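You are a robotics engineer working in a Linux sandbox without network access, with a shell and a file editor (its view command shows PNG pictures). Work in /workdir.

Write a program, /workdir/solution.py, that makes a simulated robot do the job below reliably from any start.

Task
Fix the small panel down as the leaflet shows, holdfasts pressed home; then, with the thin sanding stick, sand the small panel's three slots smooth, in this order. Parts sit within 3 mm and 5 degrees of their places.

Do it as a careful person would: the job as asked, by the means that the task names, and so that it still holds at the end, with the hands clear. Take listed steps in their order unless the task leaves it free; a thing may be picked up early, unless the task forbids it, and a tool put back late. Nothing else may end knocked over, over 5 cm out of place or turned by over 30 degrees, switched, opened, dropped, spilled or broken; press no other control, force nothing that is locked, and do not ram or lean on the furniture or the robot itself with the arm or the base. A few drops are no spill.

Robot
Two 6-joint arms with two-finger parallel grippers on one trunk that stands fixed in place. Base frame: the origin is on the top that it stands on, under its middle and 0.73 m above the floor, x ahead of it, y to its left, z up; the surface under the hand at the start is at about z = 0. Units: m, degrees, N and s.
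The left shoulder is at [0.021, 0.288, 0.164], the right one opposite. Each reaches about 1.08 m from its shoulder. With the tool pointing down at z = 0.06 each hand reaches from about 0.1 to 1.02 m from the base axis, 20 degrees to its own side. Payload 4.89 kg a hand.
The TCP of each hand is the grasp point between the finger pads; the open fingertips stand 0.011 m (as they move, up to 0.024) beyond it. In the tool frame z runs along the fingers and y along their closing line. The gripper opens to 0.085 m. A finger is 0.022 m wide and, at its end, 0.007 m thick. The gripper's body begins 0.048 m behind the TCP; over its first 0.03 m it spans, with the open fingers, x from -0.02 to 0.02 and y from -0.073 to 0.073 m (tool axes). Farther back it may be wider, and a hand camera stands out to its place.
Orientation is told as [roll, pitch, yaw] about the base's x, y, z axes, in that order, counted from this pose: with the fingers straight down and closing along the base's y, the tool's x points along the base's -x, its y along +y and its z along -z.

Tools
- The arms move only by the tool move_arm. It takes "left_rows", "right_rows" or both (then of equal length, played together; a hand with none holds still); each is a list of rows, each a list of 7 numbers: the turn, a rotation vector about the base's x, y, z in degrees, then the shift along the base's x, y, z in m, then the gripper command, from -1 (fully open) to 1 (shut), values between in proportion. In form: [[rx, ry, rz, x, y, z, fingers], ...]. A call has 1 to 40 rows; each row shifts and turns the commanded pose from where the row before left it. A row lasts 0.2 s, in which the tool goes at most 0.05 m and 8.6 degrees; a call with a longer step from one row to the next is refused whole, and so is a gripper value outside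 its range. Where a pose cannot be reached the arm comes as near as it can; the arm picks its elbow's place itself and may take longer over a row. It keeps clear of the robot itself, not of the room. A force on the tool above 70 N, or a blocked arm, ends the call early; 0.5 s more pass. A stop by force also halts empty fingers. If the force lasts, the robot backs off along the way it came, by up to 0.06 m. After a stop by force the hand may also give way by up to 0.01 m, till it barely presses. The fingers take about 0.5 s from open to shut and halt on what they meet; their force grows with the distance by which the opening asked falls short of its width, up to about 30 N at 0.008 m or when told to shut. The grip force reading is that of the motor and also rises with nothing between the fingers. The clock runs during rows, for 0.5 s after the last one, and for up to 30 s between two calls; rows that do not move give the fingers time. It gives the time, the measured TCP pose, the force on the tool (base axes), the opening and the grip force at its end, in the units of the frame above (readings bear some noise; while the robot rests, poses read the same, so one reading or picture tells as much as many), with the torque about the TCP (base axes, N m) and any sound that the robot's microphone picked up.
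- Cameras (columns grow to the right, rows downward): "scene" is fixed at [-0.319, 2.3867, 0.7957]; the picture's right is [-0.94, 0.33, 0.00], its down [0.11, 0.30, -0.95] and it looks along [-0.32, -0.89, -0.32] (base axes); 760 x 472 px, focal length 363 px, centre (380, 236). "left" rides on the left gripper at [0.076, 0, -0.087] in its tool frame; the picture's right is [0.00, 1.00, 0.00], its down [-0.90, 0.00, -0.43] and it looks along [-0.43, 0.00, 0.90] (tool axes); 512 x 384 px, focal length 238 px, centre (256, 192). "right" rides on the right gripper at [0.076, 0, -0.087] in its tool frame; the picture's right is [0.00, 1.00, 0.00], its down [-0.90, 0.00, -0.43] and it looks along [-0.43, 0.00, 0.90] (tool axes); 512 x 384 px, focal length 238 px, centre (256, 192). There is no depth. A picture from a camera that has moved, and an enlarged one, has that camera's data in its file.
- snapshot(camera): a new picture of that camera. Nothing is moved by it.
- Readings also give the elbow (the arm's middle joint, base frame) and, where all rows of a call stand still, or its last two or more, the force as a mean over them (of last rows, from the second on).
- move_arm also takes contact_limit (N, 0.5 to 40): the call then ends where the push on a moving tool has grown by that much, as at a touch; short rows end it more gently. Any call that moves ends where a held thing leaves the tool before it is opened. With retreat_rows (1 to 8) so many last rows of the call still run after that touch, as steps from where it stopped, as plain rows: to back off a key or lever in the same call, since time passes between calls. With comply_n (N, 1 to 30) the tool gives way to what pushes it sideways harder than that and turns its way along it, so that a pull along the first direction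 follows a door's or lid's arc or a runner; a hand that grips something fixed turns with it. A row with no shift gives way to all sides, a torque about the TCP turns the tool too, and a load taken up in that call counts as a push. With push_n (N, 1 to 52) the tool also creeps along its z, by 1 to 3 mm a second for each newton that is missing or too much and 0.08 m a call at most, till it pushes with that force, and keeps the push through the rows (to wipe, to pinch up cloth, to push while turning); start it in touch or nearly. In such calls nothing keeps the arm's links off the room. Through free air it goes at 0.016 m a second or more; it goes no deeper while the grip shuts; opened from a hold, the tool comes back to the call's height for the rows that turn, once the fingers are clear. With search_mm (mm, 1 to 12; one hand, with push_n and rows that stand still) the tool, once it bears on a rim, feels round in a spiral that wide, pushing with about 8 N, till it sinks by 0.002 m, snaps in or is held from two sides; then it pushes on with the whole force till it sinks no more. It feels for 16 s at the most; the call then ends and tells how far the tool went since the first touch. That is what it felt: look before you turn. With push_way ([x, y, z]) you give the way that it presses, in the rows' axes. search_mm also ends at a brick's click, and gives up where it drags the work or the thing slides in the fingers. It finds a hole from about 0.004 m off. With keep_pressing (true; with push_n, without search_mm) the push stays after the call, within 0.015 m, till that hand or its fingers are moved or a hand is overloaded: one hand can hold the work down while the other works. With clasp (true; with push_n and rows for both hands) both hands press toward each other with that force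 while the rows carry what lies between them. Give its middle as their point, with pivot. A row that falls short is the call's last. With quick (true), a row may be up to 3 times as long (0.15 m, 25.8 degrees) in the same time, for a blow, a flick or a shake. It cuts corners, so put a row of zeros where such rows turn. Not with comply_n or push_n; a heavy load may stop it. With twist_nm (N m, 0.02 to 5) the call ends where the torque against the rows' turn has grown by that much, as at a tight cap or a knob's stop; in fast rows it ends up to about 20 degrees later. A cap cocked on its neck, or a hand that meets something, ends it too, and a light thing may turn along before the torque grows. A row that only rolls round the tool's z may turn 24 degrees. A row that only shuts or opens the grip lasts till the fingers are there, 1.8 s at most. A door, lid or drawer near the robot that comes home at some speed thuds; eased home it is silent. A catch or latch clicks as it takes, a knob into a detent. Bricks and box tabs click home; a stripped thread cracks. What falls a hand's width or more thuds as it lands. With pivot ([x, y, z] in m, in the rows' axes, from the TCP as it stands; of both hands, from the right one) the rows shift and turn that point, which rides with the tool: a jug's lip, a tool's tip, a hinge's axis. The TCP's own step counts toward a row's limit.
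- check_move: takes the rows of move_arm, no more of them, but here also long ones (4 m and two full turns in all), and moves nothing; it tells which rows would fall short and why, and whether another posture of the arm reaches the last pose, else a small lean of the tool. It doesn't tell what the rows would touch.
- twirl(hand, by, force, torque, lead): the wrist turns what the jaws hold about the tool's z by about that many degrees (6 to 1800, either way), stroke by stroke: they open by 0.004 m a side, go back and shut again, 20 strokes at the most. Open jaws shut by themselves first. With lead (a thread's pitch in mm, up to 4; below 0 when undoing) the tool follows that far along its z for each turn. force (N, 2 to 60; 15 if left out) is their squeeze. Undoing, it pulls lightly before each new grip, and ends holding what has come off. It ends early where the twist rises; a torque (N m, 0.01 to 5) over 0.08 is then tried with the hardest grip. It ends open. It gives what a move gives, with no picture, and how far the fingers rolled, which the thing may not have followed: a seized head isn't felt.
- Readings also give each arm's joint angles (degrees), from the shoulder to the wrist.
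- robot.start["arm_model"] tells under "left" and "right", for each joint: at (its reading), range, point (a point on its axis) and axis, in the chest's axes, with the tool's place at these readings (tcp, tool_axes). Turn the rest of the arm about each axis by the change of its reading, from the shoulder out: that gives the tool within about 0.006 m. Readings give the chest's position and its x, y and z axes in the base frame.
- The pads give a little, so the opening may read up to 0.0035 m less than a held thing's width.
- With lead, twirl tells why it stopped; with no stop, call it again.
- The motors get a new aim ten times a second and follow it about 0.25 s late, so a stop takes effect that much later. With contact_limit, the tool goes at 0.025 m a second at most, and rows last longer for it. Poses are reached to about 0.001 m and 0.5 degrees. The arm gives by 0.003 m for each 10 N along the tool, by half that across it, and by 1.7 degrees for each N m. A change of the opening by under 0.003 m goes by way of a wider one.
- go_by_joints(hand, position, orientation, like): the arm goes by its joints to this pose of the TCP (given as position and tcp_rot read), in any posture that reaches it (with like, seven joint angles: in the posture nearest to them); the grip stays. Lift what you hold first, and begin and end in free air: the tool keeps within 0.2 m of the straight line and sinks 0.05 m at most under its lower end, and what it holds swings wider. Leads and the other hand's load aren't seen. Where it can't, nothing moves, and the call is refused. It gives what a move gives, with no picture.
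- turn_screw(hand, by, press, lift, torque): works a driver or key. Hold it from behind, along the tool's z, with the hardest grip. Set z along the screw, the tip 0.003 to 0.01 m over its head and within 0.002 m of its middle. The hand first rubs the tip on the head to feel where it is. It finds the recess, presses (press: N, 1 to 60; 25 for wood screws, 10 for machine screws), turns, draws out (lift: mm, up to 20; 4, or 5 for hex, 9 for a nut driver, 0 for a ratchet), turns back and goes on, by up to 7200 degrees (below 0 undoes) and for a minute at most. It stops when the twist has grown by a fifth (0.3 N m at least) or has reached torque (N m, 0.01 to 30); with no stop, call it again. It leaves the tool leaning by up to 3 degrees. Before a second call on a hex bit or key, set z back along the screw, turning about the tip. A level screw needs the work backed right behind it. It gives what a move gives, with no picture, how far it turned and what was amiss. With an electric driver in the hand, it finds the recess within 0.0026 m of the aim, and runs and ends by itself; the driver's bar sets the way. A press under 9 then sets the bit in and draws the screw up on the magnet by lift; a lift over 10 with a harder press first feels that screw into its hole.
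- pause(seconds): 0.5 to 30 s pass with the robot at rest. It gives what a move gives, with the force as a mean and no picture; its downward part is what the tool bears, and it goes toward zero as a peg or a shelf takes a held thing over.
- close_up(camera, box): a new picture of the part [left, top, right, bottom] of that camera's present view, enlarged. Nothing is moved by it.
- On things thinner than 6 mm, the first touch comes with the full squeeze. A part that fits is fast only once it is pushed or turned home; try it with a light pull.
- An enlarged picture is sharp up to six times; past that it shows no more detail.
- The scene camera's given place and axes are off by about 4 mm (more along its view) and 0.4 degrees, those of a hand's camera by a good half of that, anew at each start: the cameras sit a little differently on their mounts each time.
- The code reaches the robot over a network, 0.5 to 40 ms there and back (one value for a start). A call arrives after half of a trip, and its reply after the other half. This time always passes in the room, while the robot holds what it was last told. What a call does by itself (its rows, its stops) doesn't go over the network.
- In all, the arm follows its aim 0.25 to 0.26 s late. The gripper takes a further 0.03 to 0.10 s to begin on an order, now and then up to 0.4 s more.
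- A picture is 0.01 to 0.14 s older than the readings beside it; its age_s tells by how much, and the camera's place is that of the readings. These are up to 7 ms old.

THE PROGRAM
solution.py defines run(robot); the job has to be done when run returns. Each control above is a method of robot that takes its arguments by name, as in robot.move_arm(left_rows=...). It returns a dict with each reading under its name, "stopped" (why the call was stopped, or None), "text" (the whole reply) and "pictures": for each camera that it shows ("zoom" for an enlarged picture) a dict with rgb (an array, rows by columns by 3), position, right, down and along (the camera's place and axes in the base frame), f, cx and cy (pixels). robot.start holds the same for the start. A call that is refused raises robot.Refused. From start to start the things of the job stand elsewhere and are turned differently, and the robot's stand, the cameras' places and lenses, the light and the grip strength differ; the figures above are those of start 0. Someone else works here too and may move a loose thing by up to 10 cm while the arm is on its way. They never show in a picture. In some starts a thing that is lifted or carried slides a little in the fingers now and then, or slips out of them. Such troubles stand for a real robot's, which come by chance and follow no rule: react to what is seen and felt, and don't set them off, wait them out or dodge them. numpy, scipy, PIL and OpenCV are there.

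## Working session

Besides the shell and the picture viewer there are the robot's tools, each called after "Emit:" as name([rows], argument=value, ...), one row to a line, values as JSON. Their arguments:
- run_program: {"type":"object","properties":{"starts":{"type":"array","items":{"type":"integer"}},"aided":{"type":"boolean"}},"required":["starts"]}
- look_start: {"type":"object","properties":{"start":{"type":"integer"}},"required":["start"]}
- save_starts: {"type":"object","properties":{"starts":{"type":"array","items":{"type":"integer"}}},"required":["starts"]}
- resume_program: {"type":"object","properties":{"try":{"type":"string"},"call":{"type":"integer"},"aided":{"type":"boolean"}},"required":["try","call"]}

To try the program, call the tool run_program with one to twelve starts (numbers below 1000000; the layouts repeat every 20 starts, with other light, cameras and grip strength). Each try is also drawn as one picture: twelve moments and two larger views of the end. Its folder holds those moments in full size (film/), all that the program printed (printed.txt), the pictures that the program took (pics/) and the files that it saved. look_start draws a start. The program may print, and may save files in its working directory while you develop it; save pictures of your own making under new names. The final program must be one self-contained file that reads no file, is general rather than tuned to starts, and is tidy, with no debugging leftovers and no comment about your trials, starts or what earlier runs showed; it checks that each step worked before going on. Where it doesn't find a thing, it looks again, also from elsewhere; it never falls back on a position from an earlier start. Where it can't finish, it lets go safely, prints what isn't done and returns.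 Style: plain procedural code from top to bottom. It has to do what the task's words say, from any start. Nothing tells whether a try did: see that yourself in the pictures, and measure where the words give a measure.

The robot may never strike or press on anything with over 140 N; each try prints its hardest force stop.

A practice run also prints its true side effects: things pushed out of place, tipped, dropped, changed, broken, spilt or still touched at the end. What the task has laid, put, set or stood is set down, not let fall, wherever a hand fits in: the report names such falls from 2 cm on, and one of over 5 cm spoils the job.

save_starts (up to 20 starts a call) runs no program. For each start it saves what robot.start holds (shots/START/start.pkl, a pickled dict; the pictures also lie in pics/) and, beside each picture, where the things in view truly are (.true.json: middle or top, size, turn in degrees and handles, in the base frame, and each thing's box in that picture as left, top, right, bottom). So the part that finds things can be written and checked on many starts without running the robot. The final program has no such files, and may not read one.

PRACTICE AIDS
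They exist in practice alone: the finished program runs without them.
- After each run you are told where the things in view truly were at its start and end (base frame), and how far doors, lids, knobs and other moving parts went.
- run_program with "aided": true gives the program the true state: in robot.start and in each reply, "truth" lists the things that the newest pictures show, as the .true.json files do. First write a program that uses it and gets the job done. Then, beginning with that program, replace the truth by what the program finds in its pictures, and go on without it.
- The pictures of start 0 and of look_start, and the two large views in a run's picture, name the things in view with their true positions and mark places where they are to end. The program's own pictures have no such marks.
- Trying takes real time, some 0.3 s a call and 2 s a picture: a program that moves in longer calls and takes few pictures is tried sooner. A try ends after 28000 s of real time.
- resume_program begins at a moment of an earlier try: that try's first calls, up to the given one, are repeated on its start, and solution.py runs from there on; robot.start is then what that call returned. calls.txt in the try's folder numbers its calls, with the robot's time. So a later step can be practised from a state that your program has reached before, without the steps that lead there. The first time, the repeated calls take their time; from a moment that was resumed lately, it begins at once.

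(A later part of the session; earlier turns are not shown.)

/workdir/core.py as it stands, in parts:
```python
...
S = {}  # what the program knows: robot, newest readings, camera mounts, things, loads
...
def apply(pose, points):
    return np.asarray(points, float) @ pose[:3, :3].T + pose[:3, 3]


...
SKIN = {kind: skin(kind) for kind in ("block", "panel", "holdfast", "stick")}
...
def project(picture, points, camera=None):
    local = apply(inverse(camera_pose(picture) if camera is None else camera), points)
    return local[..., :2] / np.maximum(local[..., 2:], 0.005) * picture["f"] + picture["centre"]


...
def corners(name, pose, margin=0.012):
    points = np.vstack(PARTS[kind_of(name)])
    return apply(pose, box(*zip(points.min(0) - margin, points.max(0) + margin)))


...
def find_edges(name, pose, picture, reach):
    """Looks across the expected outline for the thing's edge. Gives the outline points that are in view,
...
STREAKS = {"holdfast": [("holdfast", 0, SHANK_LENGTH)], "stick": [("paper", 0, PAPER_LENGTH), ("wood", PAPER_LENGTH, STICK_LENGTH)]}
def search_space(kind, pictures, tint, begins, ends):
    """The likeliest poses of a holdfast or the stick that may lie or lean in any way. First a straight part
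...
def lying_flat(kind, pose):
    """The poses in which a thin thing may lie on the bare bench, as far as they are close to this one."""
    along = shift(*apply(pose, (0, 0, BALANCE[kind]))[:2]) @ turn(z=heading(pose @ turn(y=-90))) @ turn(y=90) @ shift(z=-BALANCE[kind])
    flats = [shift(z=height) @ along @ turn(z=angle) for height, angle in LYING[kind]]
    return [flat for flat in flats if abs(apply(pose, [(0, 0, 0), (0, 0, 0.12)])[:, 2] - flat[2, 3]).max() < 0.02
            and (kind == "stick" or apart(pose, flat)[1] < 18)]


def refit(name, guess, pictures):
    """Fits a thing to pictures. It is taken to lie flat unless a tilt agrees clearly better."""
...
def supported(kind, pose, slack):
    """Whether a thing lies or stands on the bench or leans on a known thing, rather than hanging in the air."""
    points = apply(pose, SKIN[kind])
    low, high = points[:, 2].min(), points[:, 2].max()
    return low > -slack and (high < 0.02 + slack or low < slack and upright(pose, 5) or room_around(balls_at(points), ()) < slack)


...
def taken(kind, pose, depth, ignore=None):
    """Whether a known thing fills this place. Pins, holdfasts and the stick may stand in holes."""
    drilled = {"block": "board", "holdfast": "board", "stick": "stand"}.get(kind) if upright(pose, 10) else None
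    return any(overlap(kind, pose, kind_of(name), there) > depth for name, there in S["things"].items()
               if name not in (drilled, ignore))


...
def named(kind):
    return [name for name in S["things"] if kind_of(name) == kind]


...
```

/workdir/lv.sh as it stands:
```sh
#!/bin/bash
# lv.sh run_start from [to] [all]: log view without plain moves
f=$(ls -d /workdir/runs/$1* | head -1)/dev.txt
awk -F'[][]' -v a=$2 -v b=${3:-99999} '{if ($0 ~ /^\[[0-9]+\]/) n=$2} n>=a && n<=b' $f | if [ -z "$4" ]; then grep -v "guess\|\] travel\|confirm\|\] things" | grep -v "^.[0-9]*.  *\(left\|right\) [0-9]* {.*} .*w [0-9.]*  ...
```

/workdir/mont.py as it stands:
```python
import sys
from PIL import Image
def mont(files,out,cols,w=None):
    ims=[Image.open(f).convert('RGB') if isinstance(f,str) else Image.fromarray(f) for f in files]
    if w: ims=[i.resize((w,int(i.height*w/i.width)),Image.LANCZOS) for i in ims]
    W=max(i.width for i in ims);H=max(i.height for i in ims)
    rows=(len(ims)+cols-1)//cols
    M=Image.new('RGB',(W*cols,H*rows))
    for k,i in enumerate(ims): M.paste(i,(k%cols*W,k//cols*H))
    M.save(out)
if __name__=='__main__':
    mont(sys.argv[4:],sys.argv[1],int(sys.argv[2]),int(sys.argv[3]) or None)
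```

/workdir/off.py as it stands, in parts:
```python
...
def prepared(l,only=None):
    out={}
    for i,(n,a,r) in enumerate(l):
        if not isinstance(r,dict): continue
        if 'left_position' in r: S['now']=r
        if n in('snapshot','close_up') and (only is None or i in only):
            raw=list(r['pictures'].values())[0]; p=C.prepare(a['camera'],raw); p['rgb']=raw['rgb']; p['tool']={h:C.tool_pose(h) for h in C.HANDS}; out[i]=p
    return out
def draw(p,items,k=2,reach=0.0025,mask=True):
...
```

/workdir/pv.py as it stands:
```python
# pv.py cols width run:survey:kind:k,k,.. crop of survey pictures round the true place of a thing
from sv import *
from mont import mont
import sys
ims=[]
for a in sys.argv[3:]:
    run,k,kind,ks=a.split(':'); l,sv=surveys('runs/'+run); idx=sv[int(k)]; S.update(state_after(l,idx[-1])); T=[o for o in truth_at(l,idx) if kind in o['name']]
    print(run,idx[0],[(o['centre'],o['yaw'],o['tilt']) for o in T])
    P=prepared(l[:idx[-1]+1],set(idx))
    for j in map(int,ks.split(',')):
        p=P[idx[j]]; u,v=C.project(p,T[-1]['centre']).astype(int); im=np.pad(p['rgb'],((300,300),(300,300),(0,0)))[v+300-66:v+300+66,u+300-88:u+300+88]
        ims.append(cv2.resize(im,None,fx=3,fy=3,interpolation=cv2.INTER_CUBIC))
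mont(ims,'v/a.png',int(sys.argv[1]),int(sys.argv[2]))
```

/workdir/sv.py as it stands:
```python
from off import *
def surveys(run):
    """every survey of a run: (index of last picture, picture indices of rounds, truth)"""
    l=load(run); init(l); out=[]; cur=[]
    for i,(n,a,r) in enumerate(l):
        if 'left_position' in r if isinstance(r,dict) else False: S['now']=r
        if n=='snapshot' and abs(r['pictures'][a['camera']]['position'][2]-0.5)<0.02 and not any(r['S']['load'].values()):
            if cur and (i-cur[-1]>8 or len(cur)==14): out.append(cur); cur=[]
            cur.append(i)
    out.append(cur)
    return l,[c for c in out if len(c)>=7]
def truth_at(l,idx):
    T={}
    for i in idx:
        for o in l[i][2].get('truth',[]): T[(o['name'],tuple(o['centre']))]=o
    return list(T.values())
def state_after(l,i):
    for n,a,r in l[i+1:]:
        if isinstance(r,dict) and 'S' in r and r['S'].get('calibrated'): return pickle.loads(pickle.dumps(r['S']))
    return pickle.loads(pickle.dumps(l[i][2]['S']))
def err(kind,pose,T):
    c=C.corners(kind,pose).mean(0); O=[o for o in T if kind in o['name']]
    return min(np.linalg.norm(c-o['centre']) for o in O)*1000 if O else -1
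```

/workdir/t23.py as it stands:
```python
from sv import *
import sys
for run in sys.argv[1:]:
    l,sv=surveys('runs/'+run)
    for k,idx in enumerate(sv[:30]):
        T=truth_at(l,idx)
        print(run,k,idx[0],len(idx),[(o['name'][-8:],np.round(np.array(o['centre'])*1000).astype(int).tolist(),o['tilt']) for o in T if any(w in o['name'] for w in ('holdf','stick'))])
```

Emit:
run_program(starts=[1,2,4,5,7,10,13,15,16,18,3,9], aided=true)

```text
start 1: the program ran to its end; ended at 1482 s after 863 calls; force stops 0; side effects: none; picture: runs/021_start1/film.png
truly, at the start (base frame, m): bearer block middle [0.241, -0.136, 0.032], turned 98.0 degrees; bearer block middle [0.281, -0.227, 0.032], turned -93.0 degrees; small panel middle [0.283, 0.454, 0.01], turned 125.0 degrees; holdfast middle [0.496, 0.004, 0.009], turned -149.0 degrees; holdfast middle [0.312, -0.355, 0.009], turned 17.0 degrees; thin sanding stick middle [0.493, -0.142, 0.108], turned 82.0 degrees; tool stand middle [0.504, -0.218, 0.025], turned -72.0 degrees; leaflet middle [0.664, 0.137, 0.133], turned -90.0 degrees
truly, at the end (base frame, m): bearer block middle [0.315, 0.206, 0.057], turned 90.0 degrees; bearer block middle [0.315, -0.012, 0.057], turned -90.0 degrees; small panel middle [0.316, 0.098, 0.085], turned 90.0 degrees; holdfast middle [0.394, -0.002, 0.067], turned -90.0 degrees; holdfast middle [0.394, 0.196, 0.067], turned -90.0 degrees; thin sanding stick middle [0.493, -0.143, 0.108], turned 136.0 degrees
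Trying again, because the right hand did not get through: DROPPED.
Trying again, because the block has slipped out of the fingers.
Trying again, because the block has slipped out of the fingers.
Trying again, because the left hand did not get through: DROPPED.
Trying again, because the left hand did not get through: DROPPED.
Trying again, because the left hand did not get through: DROPPED.
Trying again, because the right hand did not get through: DROPPED.
The panel is fixed down, its slots are smooth and the stick is back in its stand.

start 2: the program ran to its end; ended at 989 s after 523 calls; force stops 0; side effects: none; picture: runs/021_start2/film.png
truly, at the start (base frame, m): bearer block middle [0.267, -0.115, 0.032], turned -92.0 degrees; bearer block middle [0.142, -0.259, 0.032], turned 112.0 degrees; small panel middle [0.3, 0.469, 0.01], turned 84.0 degrees; holdfast middle [0.473, -0.366, 0.009], turned 50.0 degrees; holdfast middle [0.576, -0.288, 0.009], turned -150.0 degrees; thin sanding stick middle [0.475, -0.152, 0.108], turned -131.0 degrees; leaflet middle [0.579, 0.191, 0.133], turned -83.0 degrees; tool stand middle [0.49, -0.226, 0.025], turned -70.0 degrees; leaflet middle [0.644, -0.725, 0.133], turned -90.0 degrees
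truly, at the end (base frame, m): bearer block middle [0.315, 0.206, 0.057], turned 90.0 degrees; bearer block middle [0.315, -0.012, 0.057], turned -90.0 degrees; small panel middle [0.316, 0.098, 0.085], turned -90.0 degrees; holdfast middle [0.394, 0.196, 0.067], turned -90.0 degrees; holdfast middle [0.394, -0.001, 0.067], turned -92.0 degrees; thin sanding stick middle [0.475, -0.152, 0.108], turned 165.0 degrees
Trying again, because the right hand did not get through: DROPPED.
Trying again, because the right hand did not get through: DROPPED.
The panel is fixed down, its slots are smooth and the stick is back in its stand.

start 4: the program ran to its end; ended at 1093 s after 619 calls; force stops 0; side effects: none; picture: runs/021_start4/film.png
truly, at the start (base frame, m): bearer block middle [0.169, -0.223, 0.032], turned 87.0 degrees; bearer block middle [0.24, -0.318, 0.032], turned -94.0 degrees; small panel middle [0.299, 0.369, 0.01], turned -12.0 degrees; holdfast middle [0.38, -0.146, 0.034], turned 10.0 degrees; holdfast middle [0.376, -0.432, 0.009], turned 5.0 degrees; thin sanding stick middle [0.556, -0.254, 0.108], turned 38.0 degrees; leaflet middle [0.65, 0.027, 0.133], turned -86.0 degrees; leaflet middle [0.644, -0.825, 0.133], turned -90.0 degrees; tool stand middle [0.511, -0.316, 0.025], turned -117.0 degrees
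truly, at the end (base frame, m): bearer block middle [0.315, -0.112, 0.057], turned -90.0 degrees; bearer block middle [0.315, 0.106, 0.057], turned 90.0 degrees; small panel middle [0.316, -0.002, 0.085], turned -90.0 degrees; holdfast middle [0.394, -0.102, 0.067], turned -90.0 degrees; holdfast middle [0.394, 0.096, 0.067], turned -90.0 degrees; thin sanding stick middle [0.556, -0.254, 0.108], turned -39.0 degrees; tool stand middle [0.511, -0.315, 0.025], turned -117.0 degrees
Trying again, because the holdfast is not between the fingers.
Trying again, because the right hand was stopped: DROPPED.
Trying again, because the left hand did not get through: DROPPED.
The panel is fixed down, its slots are smooth and the stick is back in its stand.

start 5: the program ran to its end; ended at 282 s after 129 calls; force stops 0; side effects: none; picture: runs/021_start5/film.png
truly, at the start (base frame, m): bearer block middle [0.281, -0.125, 0.032], turned -92.0 degrees; bearer block middle [0.173, -0.287, 0.032], turned 54.0 degrees; small panel middle [0.439, 0.471, 0.01], turned 83.0 degrees; holdfast middle [0.507, 0.069, 0.009], turned 164.0 degrees; holdfast middle [0.568, -0.309, 0.009], turned 6.0 degrees; thin sanding stick middle [0.458, -0.148, 0.108], turned 65.0 degrees; leaflet middle [0.63, 0.058, 0.133], turned -86.0 degrees; tool stand middle [0.446, -0.224, 0.025], turned -90.0 degrees
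truly, at the end (base frame, m): bearer block middle [0.344, 0.32, 0.032], turned -101.0 degrees; bearer block middle [0.173, -0.287, 0.032], turned 54.0 degrees; small panel middle [0.44, 0.473, 0.01], turned 82.0 degrees; holdfast middle [0.507, 0.069, 0.009], turned 164.0 degrees; holdfast middle [0.568, -0.309, 0.009], turned 6.0 degrees; thin sanding stick middle [0.458, -0.148, 0.108], turned 65.0 degrees
Trying again, because the right hand did not get through: DROPPED.
Trying again, because there is no room to lay the block down.
Trying again, because there is no room to lay the block down.
Trying again, because there is no room to lay the block down.
Trying again, because there is no room to lay the block down.
Trying again, because there is no room to lay the block down.
Trying again, because there is no room to lay the block down.
Trying again, because there is no room to lay the block down.
Not done: putting the blocks on their pins, laying the panel on the blocks, pressing both holdfasts home, sanding the slots smooth.

start 7: the program ran to its end; ended at 1139 s after 663 calls; force stops 0; side effects: none; picture: runs/021_start7/film.png
truly, at the start (base frame, m): bearer block middle [0.29, -0.38, 0.032], turned 80.0 degrees; small panel middle [0.333, 0.469, 0.01], turned -47.0 degrees; holdfast middle [0.432, 0.083, 0.034], turned 120.0 degrees; holdfast middle [0.601, -0.209, 0.009], turned -10.0 degrees; thin sanding stick middle [0.453, -0.107, 0.108], turned 67.0 degrees; leaflet middle [0.675, 0.179, 0.133], turned -91.0 degrees; tool stand middle [0.444, -0.182, 0.025], turned -88.0 degrees
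truly, at the end (base frame, m): bearer block middle [0.315, 0.206, 0.057], turned 90.0 degrees; bearer block middle [0.315, -0.012, 0.057], turned -90.0 degrees; small panel middle [0.316, 0.098, 0.085], turned -90.0 degrees; holdfast middle [0.394, -0.002, 0.067], turned -89.0 degrees; holdfast middle [0.394, 0.196, 0.067], turned -89.0 degrees; thin sanding stick middle [0.454, -0.107, 0.108], turned 6.0 degrees
Trying again, because the right hand did not get through: stopped in row 20 (right hand): the held thing left the tool; the commanded pose is now the measured one.
Trying again, because the right hand did not get through: DROPPED.
Trying again, because the left hand did not get through: DROPPED.
Trying again, because the right hand was stopped: DROPPED.
The panel is fixed down, its slots are smooth and the stick is back in its stand.

start 10: the program ran to its end; ended at 1172 s after 670 calls; force stops 0; side effects: none; picture: runs/021_start10/film.png
truly, at the start (base frame, m): bearer block middle [0.219, -0.103, 0.032], turned -89.0 degrees; bearer block middle [0.261, -0.331, 0.032], turned 164.0 degrees; small panel middle [0.374, 0.492, 0.01], turned 71.0 degrees; holdfast middle [0.456, -0.41, 0.009], turned 158.0 degrees; holdfast middle [0.604, -0.216, 0.009], turned -134.0 degrees; thin sanding stick middle [0.454, -0.154, 0.108], turned 64.0 degrees; leaflet middle [0.663, 0.164, 0.133], turned -92.0 degrees; leaflet middle [0.644, -0.725, 0.133], turned -90.0 degrees; tool stand middle [0.441, -0.229, 0.025], turned -91.0 degrees
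truly, at the end (base frame, m): bearer block middle [0.315, 0.206, 0.057], turned 90.0 degrees; bearer block middle [0.315, -0.012, 0.057], turned -90.0 degrees; small panel middle [0.315, 0.097, 0.085], turned -90.0 degrees; holdfast middle [0.41, -0.151, 0.009], turned -9.0 degrees; holdfast middle [0.394, 0.196, 0.067], turned -90.0 degrees; thin sanding stick middle [0.454, -0.156, 0.108], turned -137.0 degrees
Trying again, because the left hand did not get through: DROPPED.
Trying again, because the left hand did not get through: DROPPED.
Trying again, because there is no way to grip the holdfast.
Trying again, because there is no way to grip the holdfast.
Trying again, because not found: holdfast.
Trying again, because there is no way to grip the holdfast.
Trying again, because there is no way to grip the holdfast.
Trying again, because there is no way to grip the holdfast.
Trying again, because there is no way to grip the holdfast.
Trying again, because there is no way to grip the holdfast.
Trying again, because there is no way to grip the holdfast.
Trying again, because there is no way to grip the holdfast.
Not done: pressing both holdfasts home, sanding the slots smooth.

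start 13: the program ran to its end; ended at 1482 s after 911 calls; force stops 0; side effects: none; picture: runs/021_start13/film.png
truly, at the start (base frame, m): bearer block middle [0.269, -0.283, 0.032], turned -97.0 degrees; bearer block middle [0.293, -0.373, 0.032], turned -87.0 degrees; small panel middle [0.348, 0.268, 0.01], turned 10.0 degrees; holdfast middle [0.32, -0.51, 0.009], turned 89.0 degrees; holdfast middle [0.559, -0.386, 0.009], turned 152.0 degrees; thin sanding stick middle [0.476, -0.277, 0.108], turned 58.0 degrees; tool stand middle [0.455, -0.35, 0.025], turned -97.0 degrees; leaflet middle [0.652, -0.028, 0.133], turned -90.0 degrees
truly, at the end (base frame, m): bearer block middle [0.315, 0.056, 0.057], turned 90.0 degrees; bearer block middle [0.315, -0.162, 0.057], turned -90.0 degrees; small panel middle [0.316, -0.052, 0.085], turned -90.0 degrees; holdfast middle [0.394, 0.046, 0.067], turned -91.0 degrees; holdfast middle [0.394, -0.152, 0.067], turned -91.0 degrees; thin sanding stick middle [0.475, -0.277, 0.108], turned -68.0 degrees; tool stand middle [0.455, -0.35, 0.025], turned -97.0 degrees
Trying again, because the right hand did not get through: DROPPED.
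Trying again, because the left hand did not get through: DROPPED.
Trying again, because the right hand did not get through: DROPPED.
Trying again, because there is no way out for the gripped thing.
Trying again, because there is no way out for the gripped thing.
Trying again, because there is no way out for the gripped thing.
Trying again, because the right hand did not get through: stopped in row 16 (right hand): the held thing left the tool; the commanded pose is now the measured one.
Trying again, because the left hand did not get through: DROPPED.
The panel is fixed down, its slots are smooth and the stick is back in its stand.

start 15: the program ran to its end; ended at 973 s after 545 calls; force stops 0; side effects: none; picture: runs/021_start15/film.png
truly, at the start (base frame, m): bearer block middle [0.292, -0.15, 0.032], turned -60.0 degrees; small panel middle [0.345, 0.464, 0.01], turned 156.0 degrees; holdfast middle [0.453, 0.073, 0.034], turned 73.0 degrees; holdfast middle [0.459, -0.403, 0.009], turned 68.0 degrees; thin sanding stick middle [0.522, -0.129, 0.108], turned 56.0 degrees; leaflet middle [0.663, 0.14, 0.133], turned -94.0 degrees; tool stand middle [0.498, -0.201, 0.025], turned -99.0 degrees
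truly, at the end (base frame, m): bearer block middle [0.315, 0.206, 0.057], turned 90.0 degrees; bearer block middle [0.315, -0.012, 0.057], turned -90.0 degrees; small panel middle [0.316, 0.098, 0.085], turned 90.0 degrees; holdfast middle [0.394, 0.196, 0.067], turned -90.0 degrees; holdfast middle [0.394, -0.002, 0.067], turned -91.0 degrees; thin sanding stick middle [0.522, -0.128, 0.108], turned -164.0 degrees
Trying again, because the right hand was stopped: DROPPED.
The panel is fixed down, its slots are smooth and the stick is back in its stand.

start 16: the program ran to its end; ended at 902 s after 515 calls; force stops 0; side effects: none; picture: runs/021_start16/film.png
truly, at the start (base frame, m): bearer block middle [0.205, -0.19, 0.032], turned -82.0 degrees; bearer block middle [0.278, -0.341, 0.032], turned 18.0 degrees; small panel middle [0.333, 0.407, 0.01], turned 105.0 degrees; holdfast middle [0.448, 0.001, 0.009], turned -127.0 degrees; holdfast middle [0.515, -0.389, 0.009], turned -88.0 degrees; thin sanding stick middle [0.403, -0.171, 0.108], turned 67.0 degrees; leaflet middle [0.622, 0.075, 0.133], turned -92.0 degrees; tool stand middle [0.394, -0.246, 0.025], turned -88.0 degrees; leaflet middle [0.594, -0.775, 0.133], turned -90.0 degrees
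truly, at the end (base frame, m): bearer block middle [0.265, 0.156, 0.057], turned 90.0 degrees; bearer block middle [0.265, -0.062, 0.057], turned -90.0 degrees; small panel middle [0.266, 0.048, 0.085], turned 90.0 degrees; holdfast middle [0.344, -0.052, 0.067], turned -89.0 degrees; holdfast middle [0.344, 0.146, 0.067], turned -89.0 degrees; thin sanding stick middle [0.402, -0.17, 0.108], turned 42.0 degrees; tool stand middle [0.394, -0.246, 0.025], turned -88.0 degrees
Trying again, because the left hand did not get through: DROPPED.
Trying again, because the left hand did not get through: DROPPED.
The panel is fixed down, its slots are smooth and the stick is back in its stand.

start 18: the program ran to its end; ended at 1334 s after 747 calls; force stops 0; side effects: none; picture: runs/021_start18/film.png
truly, at the start (base frame, m): bearer block middle [0.38, -0.114, 0.032], turned -90.0 degrees; bearer block middle [0.115, -0.199, 0.032], turned 35.0 degrees; small panel middle [0.343, 0.413, 0.01], turned -23.0 degrees; holdfast middle [0.323, -0.223, 0.009], turned 102.0 degrees; holdfast middle [0.568, -0.313, 0.009], turned 117.0 degrees; thin sanding stick middle [0.563, -0.122, 0.108], turned -51.0 degrees; leaflet middle [0.656, 0.241, 0.133], turned -89.0 degrees; tool stand middle [0.553, -0.197, 0.025], turned -89.0 degrees; leaflet middle [0.644, -0.725, 0.133], turned -90.0 degrees
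truly, at the end (base frame, m): bearer block middle [0.315, 0.206, 0.057], turned 90.0 degrees; bearer block middle [0.315, -0.012, 0.057], turned -90.0 degrees; small panel middle [0.316, 0.098, 0.085], turned -90.0 degrees; holdfast middle [0.394, 0.196, 0.067], turned -90.0 degrees; holdfast middle [0.394, -0.002, 0.067], turned -91.0 degrees; thin sanding stick middle [0.564, -0.122, 0.108], turned -139.0 degrees
Trying again, because the right hand did not get through: DROPPED.
Trying again, because the fingers touched something on their way to the block.
Trying again, because the right hand did not get through: DROPPED.
Trying again, because the left hand did not get through: DROPPED.
Trying again, because the left hand did not get through: DROPPED.
Trying again, because the right hand was stopped: DROPPED.
The panel is fixed down, its slots are smooth and the stick is back in its stand.

start 3: the program ran to its end; ended at 1617 s after 1091 calls; force stops 0; side effects: none; picture: runs/021_start3/film.png
truly, at the start (base frame, m): bearer block middle [0.222, -0.11, 0.032], turned -84.0 degrees; bearer block middle [0.117, -0.264, 0.032], turned 104.0 degrees; small panel middle [0.296, 0.461, 0.01], turned -38.0 degrees; holdfast middle [0.531, -0.392, 0.009], turned 88.0 degrees; thin sanding stick middle [0.511, -0.108, 0.108], turned 56.0 degrees; leaflet middle [0.654, 0.162, 0.133], turned -85.0 degrees; leaflet middle [0.644, -0.725, 0.133], turned -90.0 degrees; tool stand middle [0.487, -0.18, 0.025], turned -99.0 degrees
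truly, at the end (base frame, m): bearer block middle [0.315, 0.206, 0.057], turned 90.0 degrees; bearer block middle [0.315, -0.012, 0.057], turned -90.0 degrees; small panel middle [0.361, 0.481, 0.01], turned -30.0 degrees; holdfast middle [0.395, 0.004, 0.067], turned -105.0 degrees; holdfast middle [0.409, 0.22, 0.067], turned -163.0 degrees; thin sanding stick middle [0.519, 0.073, 0.008], turned -113.0 degrees
Trying again, because the right hand did not get through: DROPPED.
Trying again, because the fingers touched something on their way to the block.
Trying again, because the right hand did not get through: DROPPED.
Trying again, because the left hand did not get through: DROPPED.
Trying again, because the left hand did not get through: DROPPED.
Trying again, because the right hand did not get through: DROPPED.
Trying again, because the panel does not go down onto its seat.
Trying again, because the panel does not go down onto its seat.
Trying again, because the panel does not go down onto its seat.
Trying again, because the panel does not go down onto its seat.
Trying again, because the panel does not go down onto its seat.
Trying again, because the panel does not go down onto its seat.
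Trying again, because the panel does not go down onto its seat.
Not done: laying the panel on the blocks, sanding the slots smooth, putting the stick back.

start 9: the program ran to its end; ended at 867 s after 479 calls; force stops 0; side effects: none; picture: runs/021_start9/film.png
truly, at the start (base frame, m): bearer block middle [0.262, -0.27, 0.032], turned -88.0 degrees; bearer block middle [0.3, -0.457, 0.032], turned 114.0 degrees; small panel middle [0.261, 0.356, 0.01], turned 74.0 degrees; holdfast middle [0.576, -0.316, 0.009], turned -159.0 degrees; holdfast middle [0.464, -0.485, 0.009], turned -95.0 degrees; thin sanding stick middle [0.467, -0.233, 0.108], turned 65.0 degrees; leaflet middle [0.621, 0.034, 0.133], turned -99.0 degrees; tool stand middle [0.455, -0.308, 0.025], turned -90.0 degrees
truly, at the end (base frame, m): bearer block middle [0.315, 0.106, 0.057], turned 90.0 degrees; bearer block middle [0.315, -0.112, 0.057], turned -90.0 degrees; small panel middle [0.316, -0.002, 0.085], turned -90.0 degrees; holdfast middle [0.394, 0.096, 0.067], turned -90.0 degrees; holdfast middle [0.394, -0.102, 0.067], turned -91.0 degrees; thin sanding stick middle [0.467, -0.233, 0.108], turned 101.0 degrees; tool stand middle [0.455, -0.308, 0.025], turned -90.0 degrees
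Trying again, because the left hand did not get through: DROPPED.
The panel is fixed down, its slots are smooth and the stick is back in its stand.
```

```bash
cd /workdir && python3 th.py 021_start3 760 430 | cut -c1-260
```

```text
464 check  holdfast 0.91 [0.4369, 0.1961, 0.6517], [-0.0009, 0.0006, 0.0001]
480 check  holdfast 0.93 [0.9135, 0.0008, 0.7715], [0. , 0.0021, 0.0001]
480 STEP  set_holdfast, 
488 check  holdfast 2 0.9 [-0.0007, -0.0012, -0.0064], [0. , 0.0018, 0. ]
545 check  holdfast 2 0.95 [ 0.1155, 0.0923, -0.9086], [-0.0005, -0.0002, 0. ]
560 check  holdfast 2 0.95 [0.6387, 0.0228, 0.9583], [-0. , 0.0016, -0. ]
560 STEP  sand, 
568 check  stick 0.77 [ 0.3703, -0.0169, 1.1951], [-0.0008, 0.0013, 0.0007]
584 DROP  stick [0.4448 0.0009 0.1208]
586 TROUBLE  the right hand did not get through: DROPPED
613 STEP  set_part, panel,
618 check  panel 0.8 [-0.4407, -0.3846, 0.0457], [-0. , -0.0005, 0.002 ]
638 pushed  [-0.386 , -0.1459, -0.9813], [-0.0032, -0.0007, 0.0244]
645 pushed  [0.2543, 0.0209, 0.0856], [ 0.0006, -0.0005, 0.0273]
652 pushed  [ 0.3506, 0.7074, -0.0435], [-0.0006, 0.0006, 0.0285]
653 TROUBLE  the panel does not go down onto its seat
683 SEEN ['panel 362,478,3 h-59 t1'] TRUE [('panel', [362, 478, 67], -150.0, 15), ('holdf', [395, 4, 67], -105.0, 0), ('holdf', [409, 220, 67], -164.0, 3), ('slat', [348, 904, 10], -89.0, 0), ('panel', [360, 480, 24], -149.0, 7), ('panel', [361, 478, 10], -149
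683 STEP  set_part, panel,
688 check  panel 0.86 [-0.3509, -0.1807, -0.0589], [-0.0002, 0.0008, -0.0024]
708 pushed  [0.2601, 0.2595, 0.2466], [-0.0005, -0.0007, 0.0256]
715 pushed  [-0.0664, -0.0657, 0.113 ], [-0.0002, -0.0011, 0.0252]
722 pushed  [0.0244, 0.2077, 0.1107], [0.0003, 0.0002, 0.0257]
723 TROUBLE  the panel does not go down onto its seat
753 SEEN [] TRUE [('panel', [361, 479, 59], -30.0, 17), ('panel', [360, 478, 31], -30.0, 15), ('panel', [361, 481, 10], -29.0, 0), ('block', [473, 943, 16], -90.0, 0)]
753 STEP  set_part, panel,
758 check  panel 0.84 [-0.4425, 0.1782, -0.0571], [ 0.0004, 0.0004, -0.0012]
```

```bash
cd /workdir && ./lv.sh 021_start5 49 130 | cut -c1-240 | grep -v "guess" | head -30; python3 th.py 021_start10 520 250 | cut -c1-260
```

```text
[49] board [0.3353 0.0976 0.025 ] -0.04527230703000016 0.9590443686006825 [[-0.0221, -0.1655, -0.2893], [-0.0029, 0.0013, -0.0054], [ 0.0403, -0.1716, 0.0417], [0.0011, 0.0018, 0.0048]]
[49] grasp 'holdfast', 'right', [-0.0292, 0.2572, -0.9659], [-0.0029, 0.0233, 0.0657], 0.034 -0.0016
[49] grasp 'holdfast', 'right', [-0.0292, 0.2572, -0.9659], [-0.0029, 0.0233, 0.0657], 0.034 -0.0016
[49] grasp 'holdfast 2', 'right', [ 0., 0., -1.], [-0.0026, -0.0213, 0.066 ], 0.024 0.001
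[49] grasp 'holdfast 2', 'right', [ 0., 0., -1.], [-0.0026, -0.0213, 0.066 ], 0.024 0.001
[49] STEP 'set_part', 'block',
[49] grasp 'block', 'right', [ 0., 0., -1.], [0. , 0. , 0.047], 0.074 0.0187
[49] grasp 'block', 'right', [ 0., 0., -1.], [0. , 0. , 0.047], 0.074 0.0187
[54] check block 0.94 [-0.0002, -0.0009, -0.0561], [-0.0003, 0.0004, 0. ]
[60] before closing 0.93
[63] in hand block 0.9 [-0.4264, 0.6334, 0.0855], [-0.0006, 0.0001, -0.0011]
[65] DROP block [0.3378 0.208 0.0852]
[68] TROUBLE the right hand did not get through: DROPPED
[97] STEP 'turn_up', ['block'],
[97] grasp 'block', 'left', [-0.0081, 0.0007, -1. ], [ 0. , -0. , 0.003], 0.074 0.019
[102] check block 0.86 [-0.0013, -0.3448, -0.1392], [-0.0004, -0.0006, 0.0002]
[112] before closing 0.87
[115] in hand block 0.88 [-0.0351, -0.3005, -0.0751], [-0. , -0.0001, -0.0003]
[115] TROUBLE there is no room to lay the block down
[116] TROUBLE there is no room to lay the block down
[117] TROUBLE there is no room to lay the block down
[118] TROUBLE there is no room to lay the block down
[119] TROUBLE there is no room to lay the block down
[120] TROUBLE there is no room to lay the block down
[121] TROUBLE there is no room to lay the block down
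[123] left 83 {'contact_limit': 6.0} [0.3445 0.3196 0.0619] F [ 0.5 0.2 -2.6] w 0.056 ["stopped in row 7 left hand: contact's line, as far along as the tool got"]
263 STEP  set_holdfast, 
269 check  holdfast 2 0.98 [ 0.0003, 0. , -0.0286], [0.0001, 0. , 0. ]
327 check  holdfast 2 0.97 [0.4524, 0.2383, 0.2744], [-0.0002, 0.0007, 0.0005]
343 check  holdfast 2 0.97 [-0.0817, 0.1837, -0.0887], [-0.0002, -0.0002, 0. ]
343 STEP  set_holdfast, 
343 TROUBLE  there is no way to grip the holdfast
374 SEEN ['holdfast 492,-279,7 h-92 t91', 'holdfast 2 416,196,4 h0 t1'] TRUE [('holdf', [394, 196, 67], -90.0, 0)]
374 STEP  set_holdfast, 
374 TROUBLE  there is no way to grip the holdfast
440 TROUBLE  not found: holdfast
504 SEEN ['holdfast 377,-209,6 h170 t90'] TRUE []
504 STEP  set_holdfast, 
504 TROUBLE  there is no way to grip the holdfast
```

```bash
cd /workdir && ./lv.sh 021_start3 586 640 | cut -c1-220 | head -24; ./lv.sh 021_start10 343 505 | cut -c1-200 | grep -v "travel\|confirm [bps]" | head -70; python3 t23.py 021_start10 | head -12
```

```text
[586] TROUBLE the right hand did not get through: DROPPED
[613] STEP 'set_part', 'panel',
[613] grasp 'panel', 'left', [ 0. , -0.0001, -1. ], [-0. , 0.033 , 0.0251], 0.054 0.0185
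[613] grasp 'panel', 'left', [ 0. , -0.0001, -1. ], [-0. , 0.033 , 0.0251], 0.054 0.0185
[618] check panel 0.8 [-0.4407, -0.3846, 0.0457], [-0. , -0.0005, 0.002 ]
[627] before closing 0.68
[629] left 5 {} [0.3168 0.0652 0.1237] F [ 1.6 1.8 -11.4] w 0.0439 ['heard: pop']
[630] in hand panel 0.77 [-0.58 , 10.3105, -0.2198], [-0.0017, -0.0004, -0.0016]
[632] left 4 {} [0.3093 0.1274 0.1523] F [-8.3 -2.9 -1.5] w 0.0462 ['heard: pop, snap']
[633] in hand panel 0.66 [-3.6594, 23.8867, -2.4178], [-0.0036, -0.0021, 0.001 ]
[638] left 10 {'contact_limit': 10.0} [0.301 0.1299 0.1256] F [-7.3 1.5 -2.6] w 0.0482 ["stopped in row 3 left hand: contact's line, as far along as the tool got"]
[638] lowered [-0.386 , -0.1459, -0.9813], [-0.0032, -0.0007, 0.0244]
[638] pushed [-0.386 , -0.1459, -0.9813], [-0.0032, -0.0007, 0.0244]
[640] in hand panel 0.78 [-0.4277, -6.9369, -0.155 ], [-0.0045, 0.0009, -0.0043]
[343] check holdfast 2 0.97 [-0.0817, 0.1837, -0.0887], [-0.0002, -0.0002, 0. ]
[343] seated [0.3713, 0.4219, 0.1848], [-0.0003, 0.0004, 0.0006]
[343] STEP 'set_holdfast', 
[343] grasp None -1.0
[343] TROUBLE there is no way to grip the holdfast
[374] STEP 'set_holdfast', 
[374] grasp None -1.0
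[374] TROUBLE there is no way to grip the holdfast
[440] TROUBLE not found: holdfast
[504] STEP 'set_holdfast', 
[504] grasp None -1.0
[504] TROUBLE there is no way to grip the holdfast
021_start10 0 9 7 [('holdfast', [456, -410, 9], 90), ('holdfast', [604, -216, 9], 90), ('ng stick', [454, -154, 108], 90)]
021_start10 1 138 7 [('holdfast', [456, -410, 9], 90), ('holdfast', [604, -216, 9], 90), ('ng stick', [454, -154, 108], 90)]
021_start10 2 243 7 [('holdfast', [410, -151, 9], 90), ('holdfast', [604, -216, 9], 90), ('ng stick', [454, -156, 108], 90)]
021_start10 3 354 14 [('holdfast', [410, -151, 9], 90), ('holdfast', [394, 196, 67], 0), ('ng stick', [454, -156, 108], 90)]
021_start10 4 420 14 [('holdfast', [410, -151, 9], 90), ('holdfast', [394, 196, 67], 0), ('ng stick', [454, -156, 108], 90)]
021_start10 5 484 14 [('holdfast', [410, -151, 9], 90), ('holdfast', [394, 196, 67], 0), ('ng stick', [454, -156, 108], 90)]
021_start10 6 536 14 [('holdfast', [410, -151, 9], 90), ('holdfast', [394, 196, 67], 0), ('ng stick', [454, -156, 108], 90)]
021_start10 7 590 14 [('holdfast', [410, -151, 9], 90), ('holdfast', [394, 196, 67], 0), ('ng stick', [454, -156, 108], 90)]
021_start10 8 644 7 [('holdfast', [410, -151, 9], 90), ('holdfast', [394, 196, 67], 0), ('ng stick', [454, -156, 108], 90)]
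```

```bash
cd /workdir && grep -n "^\[613\]" runs/021_start3/dev.txt | cut -c1-300 | grep -v guess | head; grep -h "confirm panel" runs/02[01]_*/dev.txt runs/019_*/dev.txt | awk '{print $4}' | sort -n | uniq -c | head -40; grep "check panel" runs/021_start3/dev.txt | head -5
```

```text
777:[613] confirm stand 0.97 (np.float64(0.011129417395002493), np.float64(7.766110145886841))
778:[613] confirm panel 0.54 (np.float64(0.0007604001708080395), np.float64(0.12372448570230014))
802:[613] things [('board', array([0.3359, 0.0967, 0.025 ]), np.float64(0.0), 0), ('leaflet', array([0.6524, 0.165 , 0.    ]), np.float64(4.9), 0), ('stand', array([ 0.4983, -0.177 ,  0.    ]), np.float64(-106.6), 0), ('block 2', array([0.3153, 0.2056, 0.025 ]), np.float64(0.1), 0), ('block', array(
803:[613] STEP ('set_part', ('panel',))
804:[613] grasp ('panel', 'left', array([ 0.    , -0.0001, -1.    ]), array([-0.    ,  0.033 ,  0.0251]), 0.054) 0.0185
805:[613] grasp ('panel', 'left', array([ 0.    , -0.0001, -1.    ]), array([-0.    ,  0.033 ,  0.0251]), 0.054) 0.0185
      1 0.05
      1 0.54
      1 0.68
      1 0.79
      5 0.8
     11 0.81
     21 0.82
     23 0.83
     25 0.84
     18 0.85
     18 0.86
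      7 0.87
     44 0.88
     47 0.89
     23 0.9
     15 0.91
     25 0.92
      8 0.93
[267] check panel 0.85 (array([-0.0004, -0.0018, -0.0475]), array([ 0.0011, -0.0007,  0.    ]))
[318] check panel 0.85 (array([ 0.1233, -0.0565,  0.0198]), array([ 0.0003,  0.0002, -0.0003]))
[369] check panel 0.57 (array([ 0.4166,  0.1802, -0.0074]), array([0.0002, 0.0006, 0.0002]))
[396] check panel 0.55 (array([-0.0033,  0.0006,  0.0286]), array([ 0.0003, -0.0003,  0.    ]))
[618] check panel 0.8 (array([-0.4407, -0.3846,  0.0457]), array([-0.    , -0.0005,  0.002 ]))
```

```bash
cd /workdir && python3 pv.py 4 400 021_start10:2:holdfast:2,3,4,6 >/dev/null; cat > t27.py <<'EOF'
from sv import *
from mont import mont
import sys
run,k,x,y=sys.argv[1],int(sys.argv[2]),float(sys.argv[3]),float(sys.argv[4])
l,sv=surveys('runs/'+run); idx=sv[k]; S.update(state_after(l,idx[-1])); P=prepared(l[:idx[-1]+1],set(idx)); ims=[]
for j in idx:
    p=P[j]; u,v=C.project(p,np.array([x,y,0.01])).astype(int)
    if not(30<u<480 and 30<v<350): continue
    im=np.pad(p['rgb'],((300,300),(300,300),(0,0)))[v+300-66:v+300+66,u+300-88:u+300+88]
    ims.append(cv2.resize(im,None,fx=3,fy=3,interpolation=cv2.INTER_CUBIC))
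mont(ims[:8],'v/a.png',4,400)
EOF
python3 t27.py 021_start10 3 0.41 -0.151; grep "guess holdfast" runs/021_start10/dev.txt | grep "^\[\(25\|26\|36\|37\)" | sort -k4 -r | head -12
```

```text
[263]   guess holdfast 0.84 False [ 0.4095 -0.1519  0.003 ]
[263]   guess holdfast 0.74 False [ 0.4932 -0.2133  0.0252]
[263]   guess holdfast 0.68 True [ 0.4919 -0.2133  0.0112]
[263]   guess holdfast 0.63 True [ 0.4925 -0.2566  0.032 ]
[263]   guess holdfast 0.6 True [ 0.4922 -0.2134  0.0334]
[263]   guess holdfast 0.58 True [ 0.4909 -0.2508  0.0044]
[263]   guess holdfast 0.58 False [ 0.4924 -0.2531  0.0385]
[263]   guess holdfast 0.56 True [ 0.3937 -0.1482  0.0309]
[263]   guess holdfast 0.53 True [ 0.4925 -0.2228  0.0497]
[263]   guess holdfast 0.53 True [ 0.4922 -0.1899  0.0489]
[263]   guess holdfast 0.52 False [ 0.6045 -0.2423  0.0322]
[263]   guess holdfast 0.51 True [ 0.4916 -0.2189  0.0493]
```

View /workdir/v/a.png

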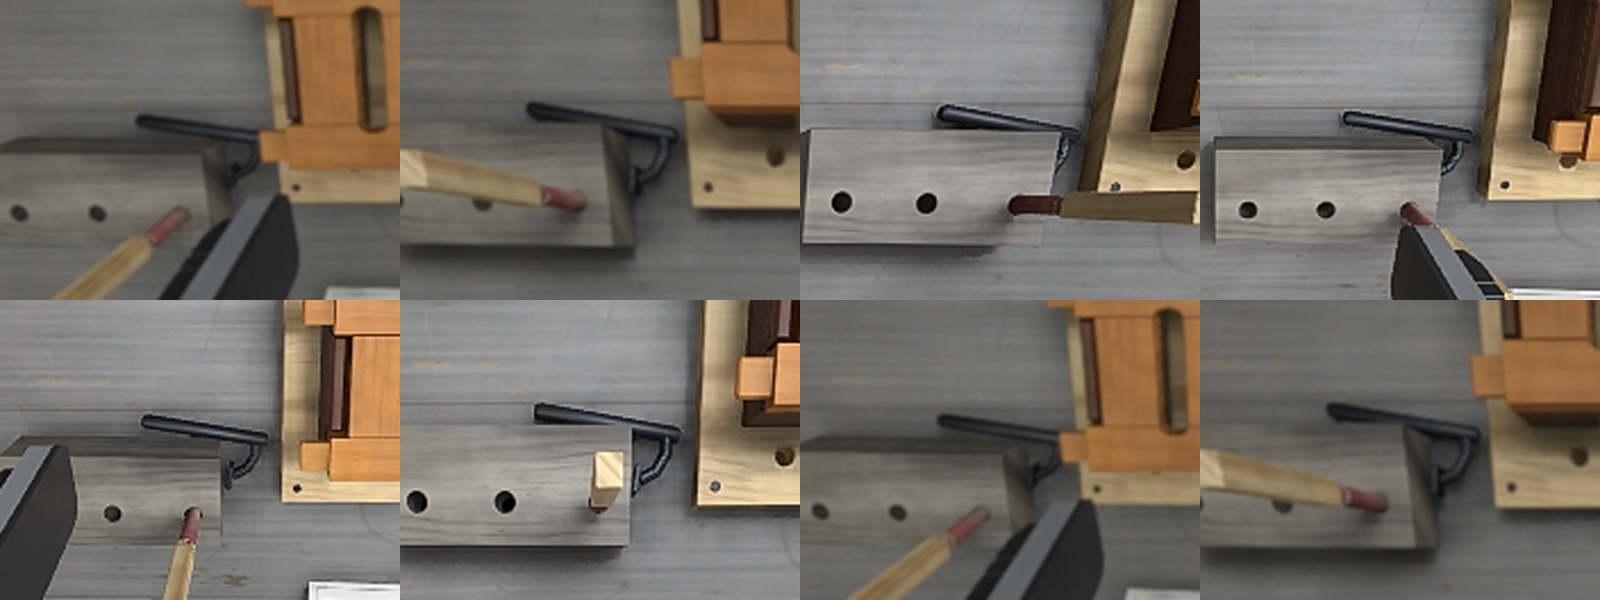

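```bash
cd /workdir && python3 th.py 021_start3 480 255 | cut -c1-260; grep "^\[613\]" runs/021_start3/dev.txt | grep "guess panel\|things" | cut -c1-900
```

```text
258 pushed  [-0.3791, -0.357 , 0.2671], [-0.001 , -0.0005, -0.0007]
262 check  block 0.92 [-0.0005, 0.0007, 0.1849], [-0.0009, -0.0001, 0. ]
262 STEP  set_part, panel,
267 check  panel 0.85 [-0.0004, -0.0018, -0.0475], [ 0.0011, -0.0007, 0. ]
283 DROP  panel [0.3337 0.3609 0.1082]
286 TROUBLE  the left hand did not get through: DROPPED
313 STEP  set_part, panel,
318 check  panel 0.85 [ 0.1233, -0.0565, 0.0198], [ 0.0003, 0.0002, -0.0003]
334 DROP  panel [0.3601 0.2593 0.113 ]
337 TROUBLE  the left hand did not get through: DROPPED
364 SEEN ['panel 353,334,43 h51 t31'] TRUE [('panel', [408, 298, 51], -38.0, 32)]
364 STEP  set_part, panel,
369 check  panel 0.57 [ 0.4166, 0.1802, -0.0074], [0.0002, 0.0006, 0.0002]
392 pushed  [-1.9881, 0.0479, 0.1178], [ 0.0006, -0.0006, -0.0027]
396 check  panel 0.55 [-0.0033, 0.0006, 0.0286], [ 0.0003, -0.0003, 0. ]
396 STEP  set_holdfast, 
404 check  holdfast 0.89 [-0.0002, 0.0001, -0.126 ], [-0.0001, 0.0021, -0. ]
464 check  holdfast 0.91 [0.4369, 0.1961, 0.6517], [-0.0009, 0.0006, 0.0001]
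480 check  holdfast 0.93 [0.9135, 0.0008, 0.7715], [0. , 0.0021, 0.0001]
480 STEP  set_holdfast, 
[613]   guess panel 0.21 True [0.3156 0.1472 0.01  ]
[613]   guess panel 0.19 True [0.3181 0.0905 0.01  ]
[613]   guess panel 0.14 True [0.3192 0.031  0.01  ]
[613]   guess panel 0.09 True [ 0.3206 -0.0369  0.01  ]
[613]   guess panel 0.8 False [0.3166 0.0312 0.085 ]
[613]   guess panel 0.54 True [0.3168 0.097  0.085 ]
[613]   guess panel 0.48 True [ 0.3165 -0.0349  0.085 ]
[613]   guess panel 0.34 True [ 0.3165 -0.0996  0.085 ]
[613] things [('board', array([0.3359, 0.0967, 0.025 ]), np.float64(0.0), 0), ('leaflet', array([0.6524, 0.165 , 0.    ]), np.float64(4.9), 0), ('stand', array([ 0.4983, -0.177 ,  0.    ]), np.float64(-106.6), 0), ('block 2', array([0.3153, 0.2056, 0.025 ]), np.float64(0.1), 0), ('block', array([ 0.315 , -0.0124,  0.025 ]), np.float64(-179.8), 0), ('holdfast', array([0.4168, 0.1985, 0.0041]), np.float64(1.4), 1), ('holdfast 2', array([ 0.4172, -0.0008,  0.004 ]), np.float64(0.1), 1), ('panel', array([0.3166, 0.0312, 0.075 ]), np.float64(-0.0), 0), ('stick', array([ 0.4803, -0.0187,  0.0108]), np.float64(156.7), 90)]
```

```bash
cd /workdir && grep "confirm holdfast\|guess holdfast" runs/021_start10/dev.txt | awk '$4>0.6 || $2=="confirm"' | sed -n 1,70p | cut -c1-120 | grep -v "True"; grep -h "confirm holdfast" runs/02[01]_*/dev.txt runs/019_*/dev.txt | sed 's/holdfast 2/holdfast/' | awk '{print int($4*20)/20}' | sort -n | uniq -c
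```

```text
[49]   guess holdfast 0.96 False [ 0.4561 -0.4101  0.0093]
[49]   guess holdfast 0.92 False [ 0.6038 -0.2159  0.0093]
[49]   guess holdfast 0.63 False [ 0.4916 -0.2541  0.0321]
[158] confirm holdfast 0.94 (np.float64(0.0002459711289445272), np.float64(0.04917069943670393))
[158] confirm holdfast 2 0.96 (np.float64(0.00026379310949736003), np.float64(0.08253567283196205))
[263] confirm holdfast 2 0.96 (np.float64(0.0002698774618863022), np.float64(0.07149758716047787))
[263]   guess holdfast 0.84 False [ 0.4095 -0.1519  0.003 ]
[263]   guess holdfast 0.74 False [ 0.4932 -0.2133  0.0252]
[374] confirm holdfast 0.7 (np.float64(0.0060771302237433026), np.float64(0.25207391484948977))
[401] confirm holdfast 0.6 (np.float64(0.009158132195638666), np.float64(0.9867011495685225))
[401]   guess holdfast 0.82 False [ 0.4094 -0.1514  0.0024]
[401]   guess holdfast 0.71 False [ 0.4925 -0.2095  0.0049]
[401]   guess holdfast 0.65 False [ 0.4933 -0.2263  0.0375]
[401]   guess holdfast 0.65 False [ 0.4921 -0.2521  0.0341]
[415]   guess holdfast 0.65 False [ 0.4011 -0.1509  0.027 ]
[465]   guess holdfast 0.65 False [ 0.3954 -0.1496  0.0311]
[479]   guess holdfast 0.65 False [ 0.4002 -0.1507  0.028 ]
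[504]   guess holdfast 0.82 False [ 0.4102 -0.153   0.0093]
[529] confirm holdfast 0.86 (np.float64(0.00027052022201606206), np.float64(0.3269964363579799))
[556] confirm holdfast 0.8 (np.float64(0.0002673085725192477), np.float64(0.027908419751721696))
[583] confirm holdfast 0.84 (np.float64(0.00037737578741419607), np.float64(0.07624335532045093))
[610] confirm holdfast 0.83 (np.float64(0.00018729692077258626), np.float64(0.009697493793763253))
[637] confirm holdfast 0.84 (np.float64(0.0001016539146683095), np.float64(0.030876303779039774))
[664] confirm holdfast 0.82 (np.float64(0.00039345493868587513), np.float64(0.05277319956789398))
      2 0
      1 0.1
      1 0.45
      2 0.5
      1 0.6
      1 0.7
      3 0.75
     24 0.8
     49 0.85
    157 0.9
    120 0.95
```

```bash
cd /workdir && cat > t28.py <<'EOF'
import os; os.environ['OMP_NUM_THREADS']='1'
from sv import *
from mont import mont
import sys
run,k=sys.argv[1],int(sys.argv[2]); kind='holdfast'
l,sv=surveys('runs/'+run); idx=sv[k]; S.update(state_after(l,idx[6])); P=list(prepared(l[:idx[-1]+1],set(idx[:7])).values()); T=truth_at(l,idx)
for m in C.named(kind):
    if m not in S['fast']: del S['things'][m]
ims=[]
R=[C.refit(kind,g,P) for g in C.search_space(kind,P,*C.STREAKS[kind][0])]
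for pose,sh in sorted(R,key=lambda r:-r[1])[:7]:
    g=[];pl=[]
    for p in P:
        pts,n,e,cl,sc=C.find_edges(kind,pose,p,0.004); miss=((e-C.project(p,C.apply(pose,pts)))*n).sum(1)*sc
        g.append(cl&(abs(miss-0.00075)<np.maximum(1.2*sc,0.00175))); pl.append(pts)
    g=np.concatenate(g); t=np.vstack(pl)[:,0]<-0.01
    print('%.2f err %d taken %d sup %d hook %d/%d shank %d/%d low %.3f'%(sh,err(kind,pose,T),C.taken(kind,pose,0.004),C.supported(kind,pose,0.01),g[t].sum(),t.sum(),g[~t].sum(),(~t).sum(),C.apply(pose,C.SKIN[kind])[:,2].min()),C.corners(kind,pose).mean(0),len(C.lying_flat(kind,pose)))
    if err(kind,pose,T)>30 and not C.taken(kind,pose,0.004) and not ims:
        for p in P:
            u,v=C.project(p,C.corners(kind,pose).mean(0)).astype(int)
            if 30<u<480 and 30<v<350:
                im=draw(p,[(kind,pose)],3,mask=False); im=np.pad(im,((600,600),(600,600),(0,0)))[3*v+600-150:3*v+600+150,3*u+600-200:3*u+600+200]; ims.append(im)
mont(ims,'v/a.png',4,400)
EOF
python3 t28.py 021_start10 2
```

```text
0.97 err 0 taken 0 sup 1 hook 52/52 shank 84/86 low 0.000 [ 0.6038 -0.2159  0.0093] 1
0.84 err 6 taken 0 sup 0 hook 42/56 shank 115/119 low -0.014 [ 0.4095 -0.1519  0.003 ] 0
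0.74 err 105 taken 0 sup 1 hook 22/34 shank 47/52 low -0.006 [ 0.4932 -0.2133  0.0252] 0
0.68 err 102 taken 1 sup 1 hook 19/29 shank 63/86 low -0.005 [ 0.4919 -0.2133  0.0112] 0
0.63 err 120 taken 1 sup 1 hook 22/46 shank 48/53 low -0.001 [ 0.4925 -0.2566  0.032 ] 0
0.60 err 106 taken 1 sup 1 hook 19/47 shank 52/54 low -0.001 [ 0.4922 -0.2134  0.0334] 0
0.58 err 118 taken 1 sup 0 hook 9/18 shank 53/74 low -0.012 [ 0.4909 -0.2508  0.0044] 0
```

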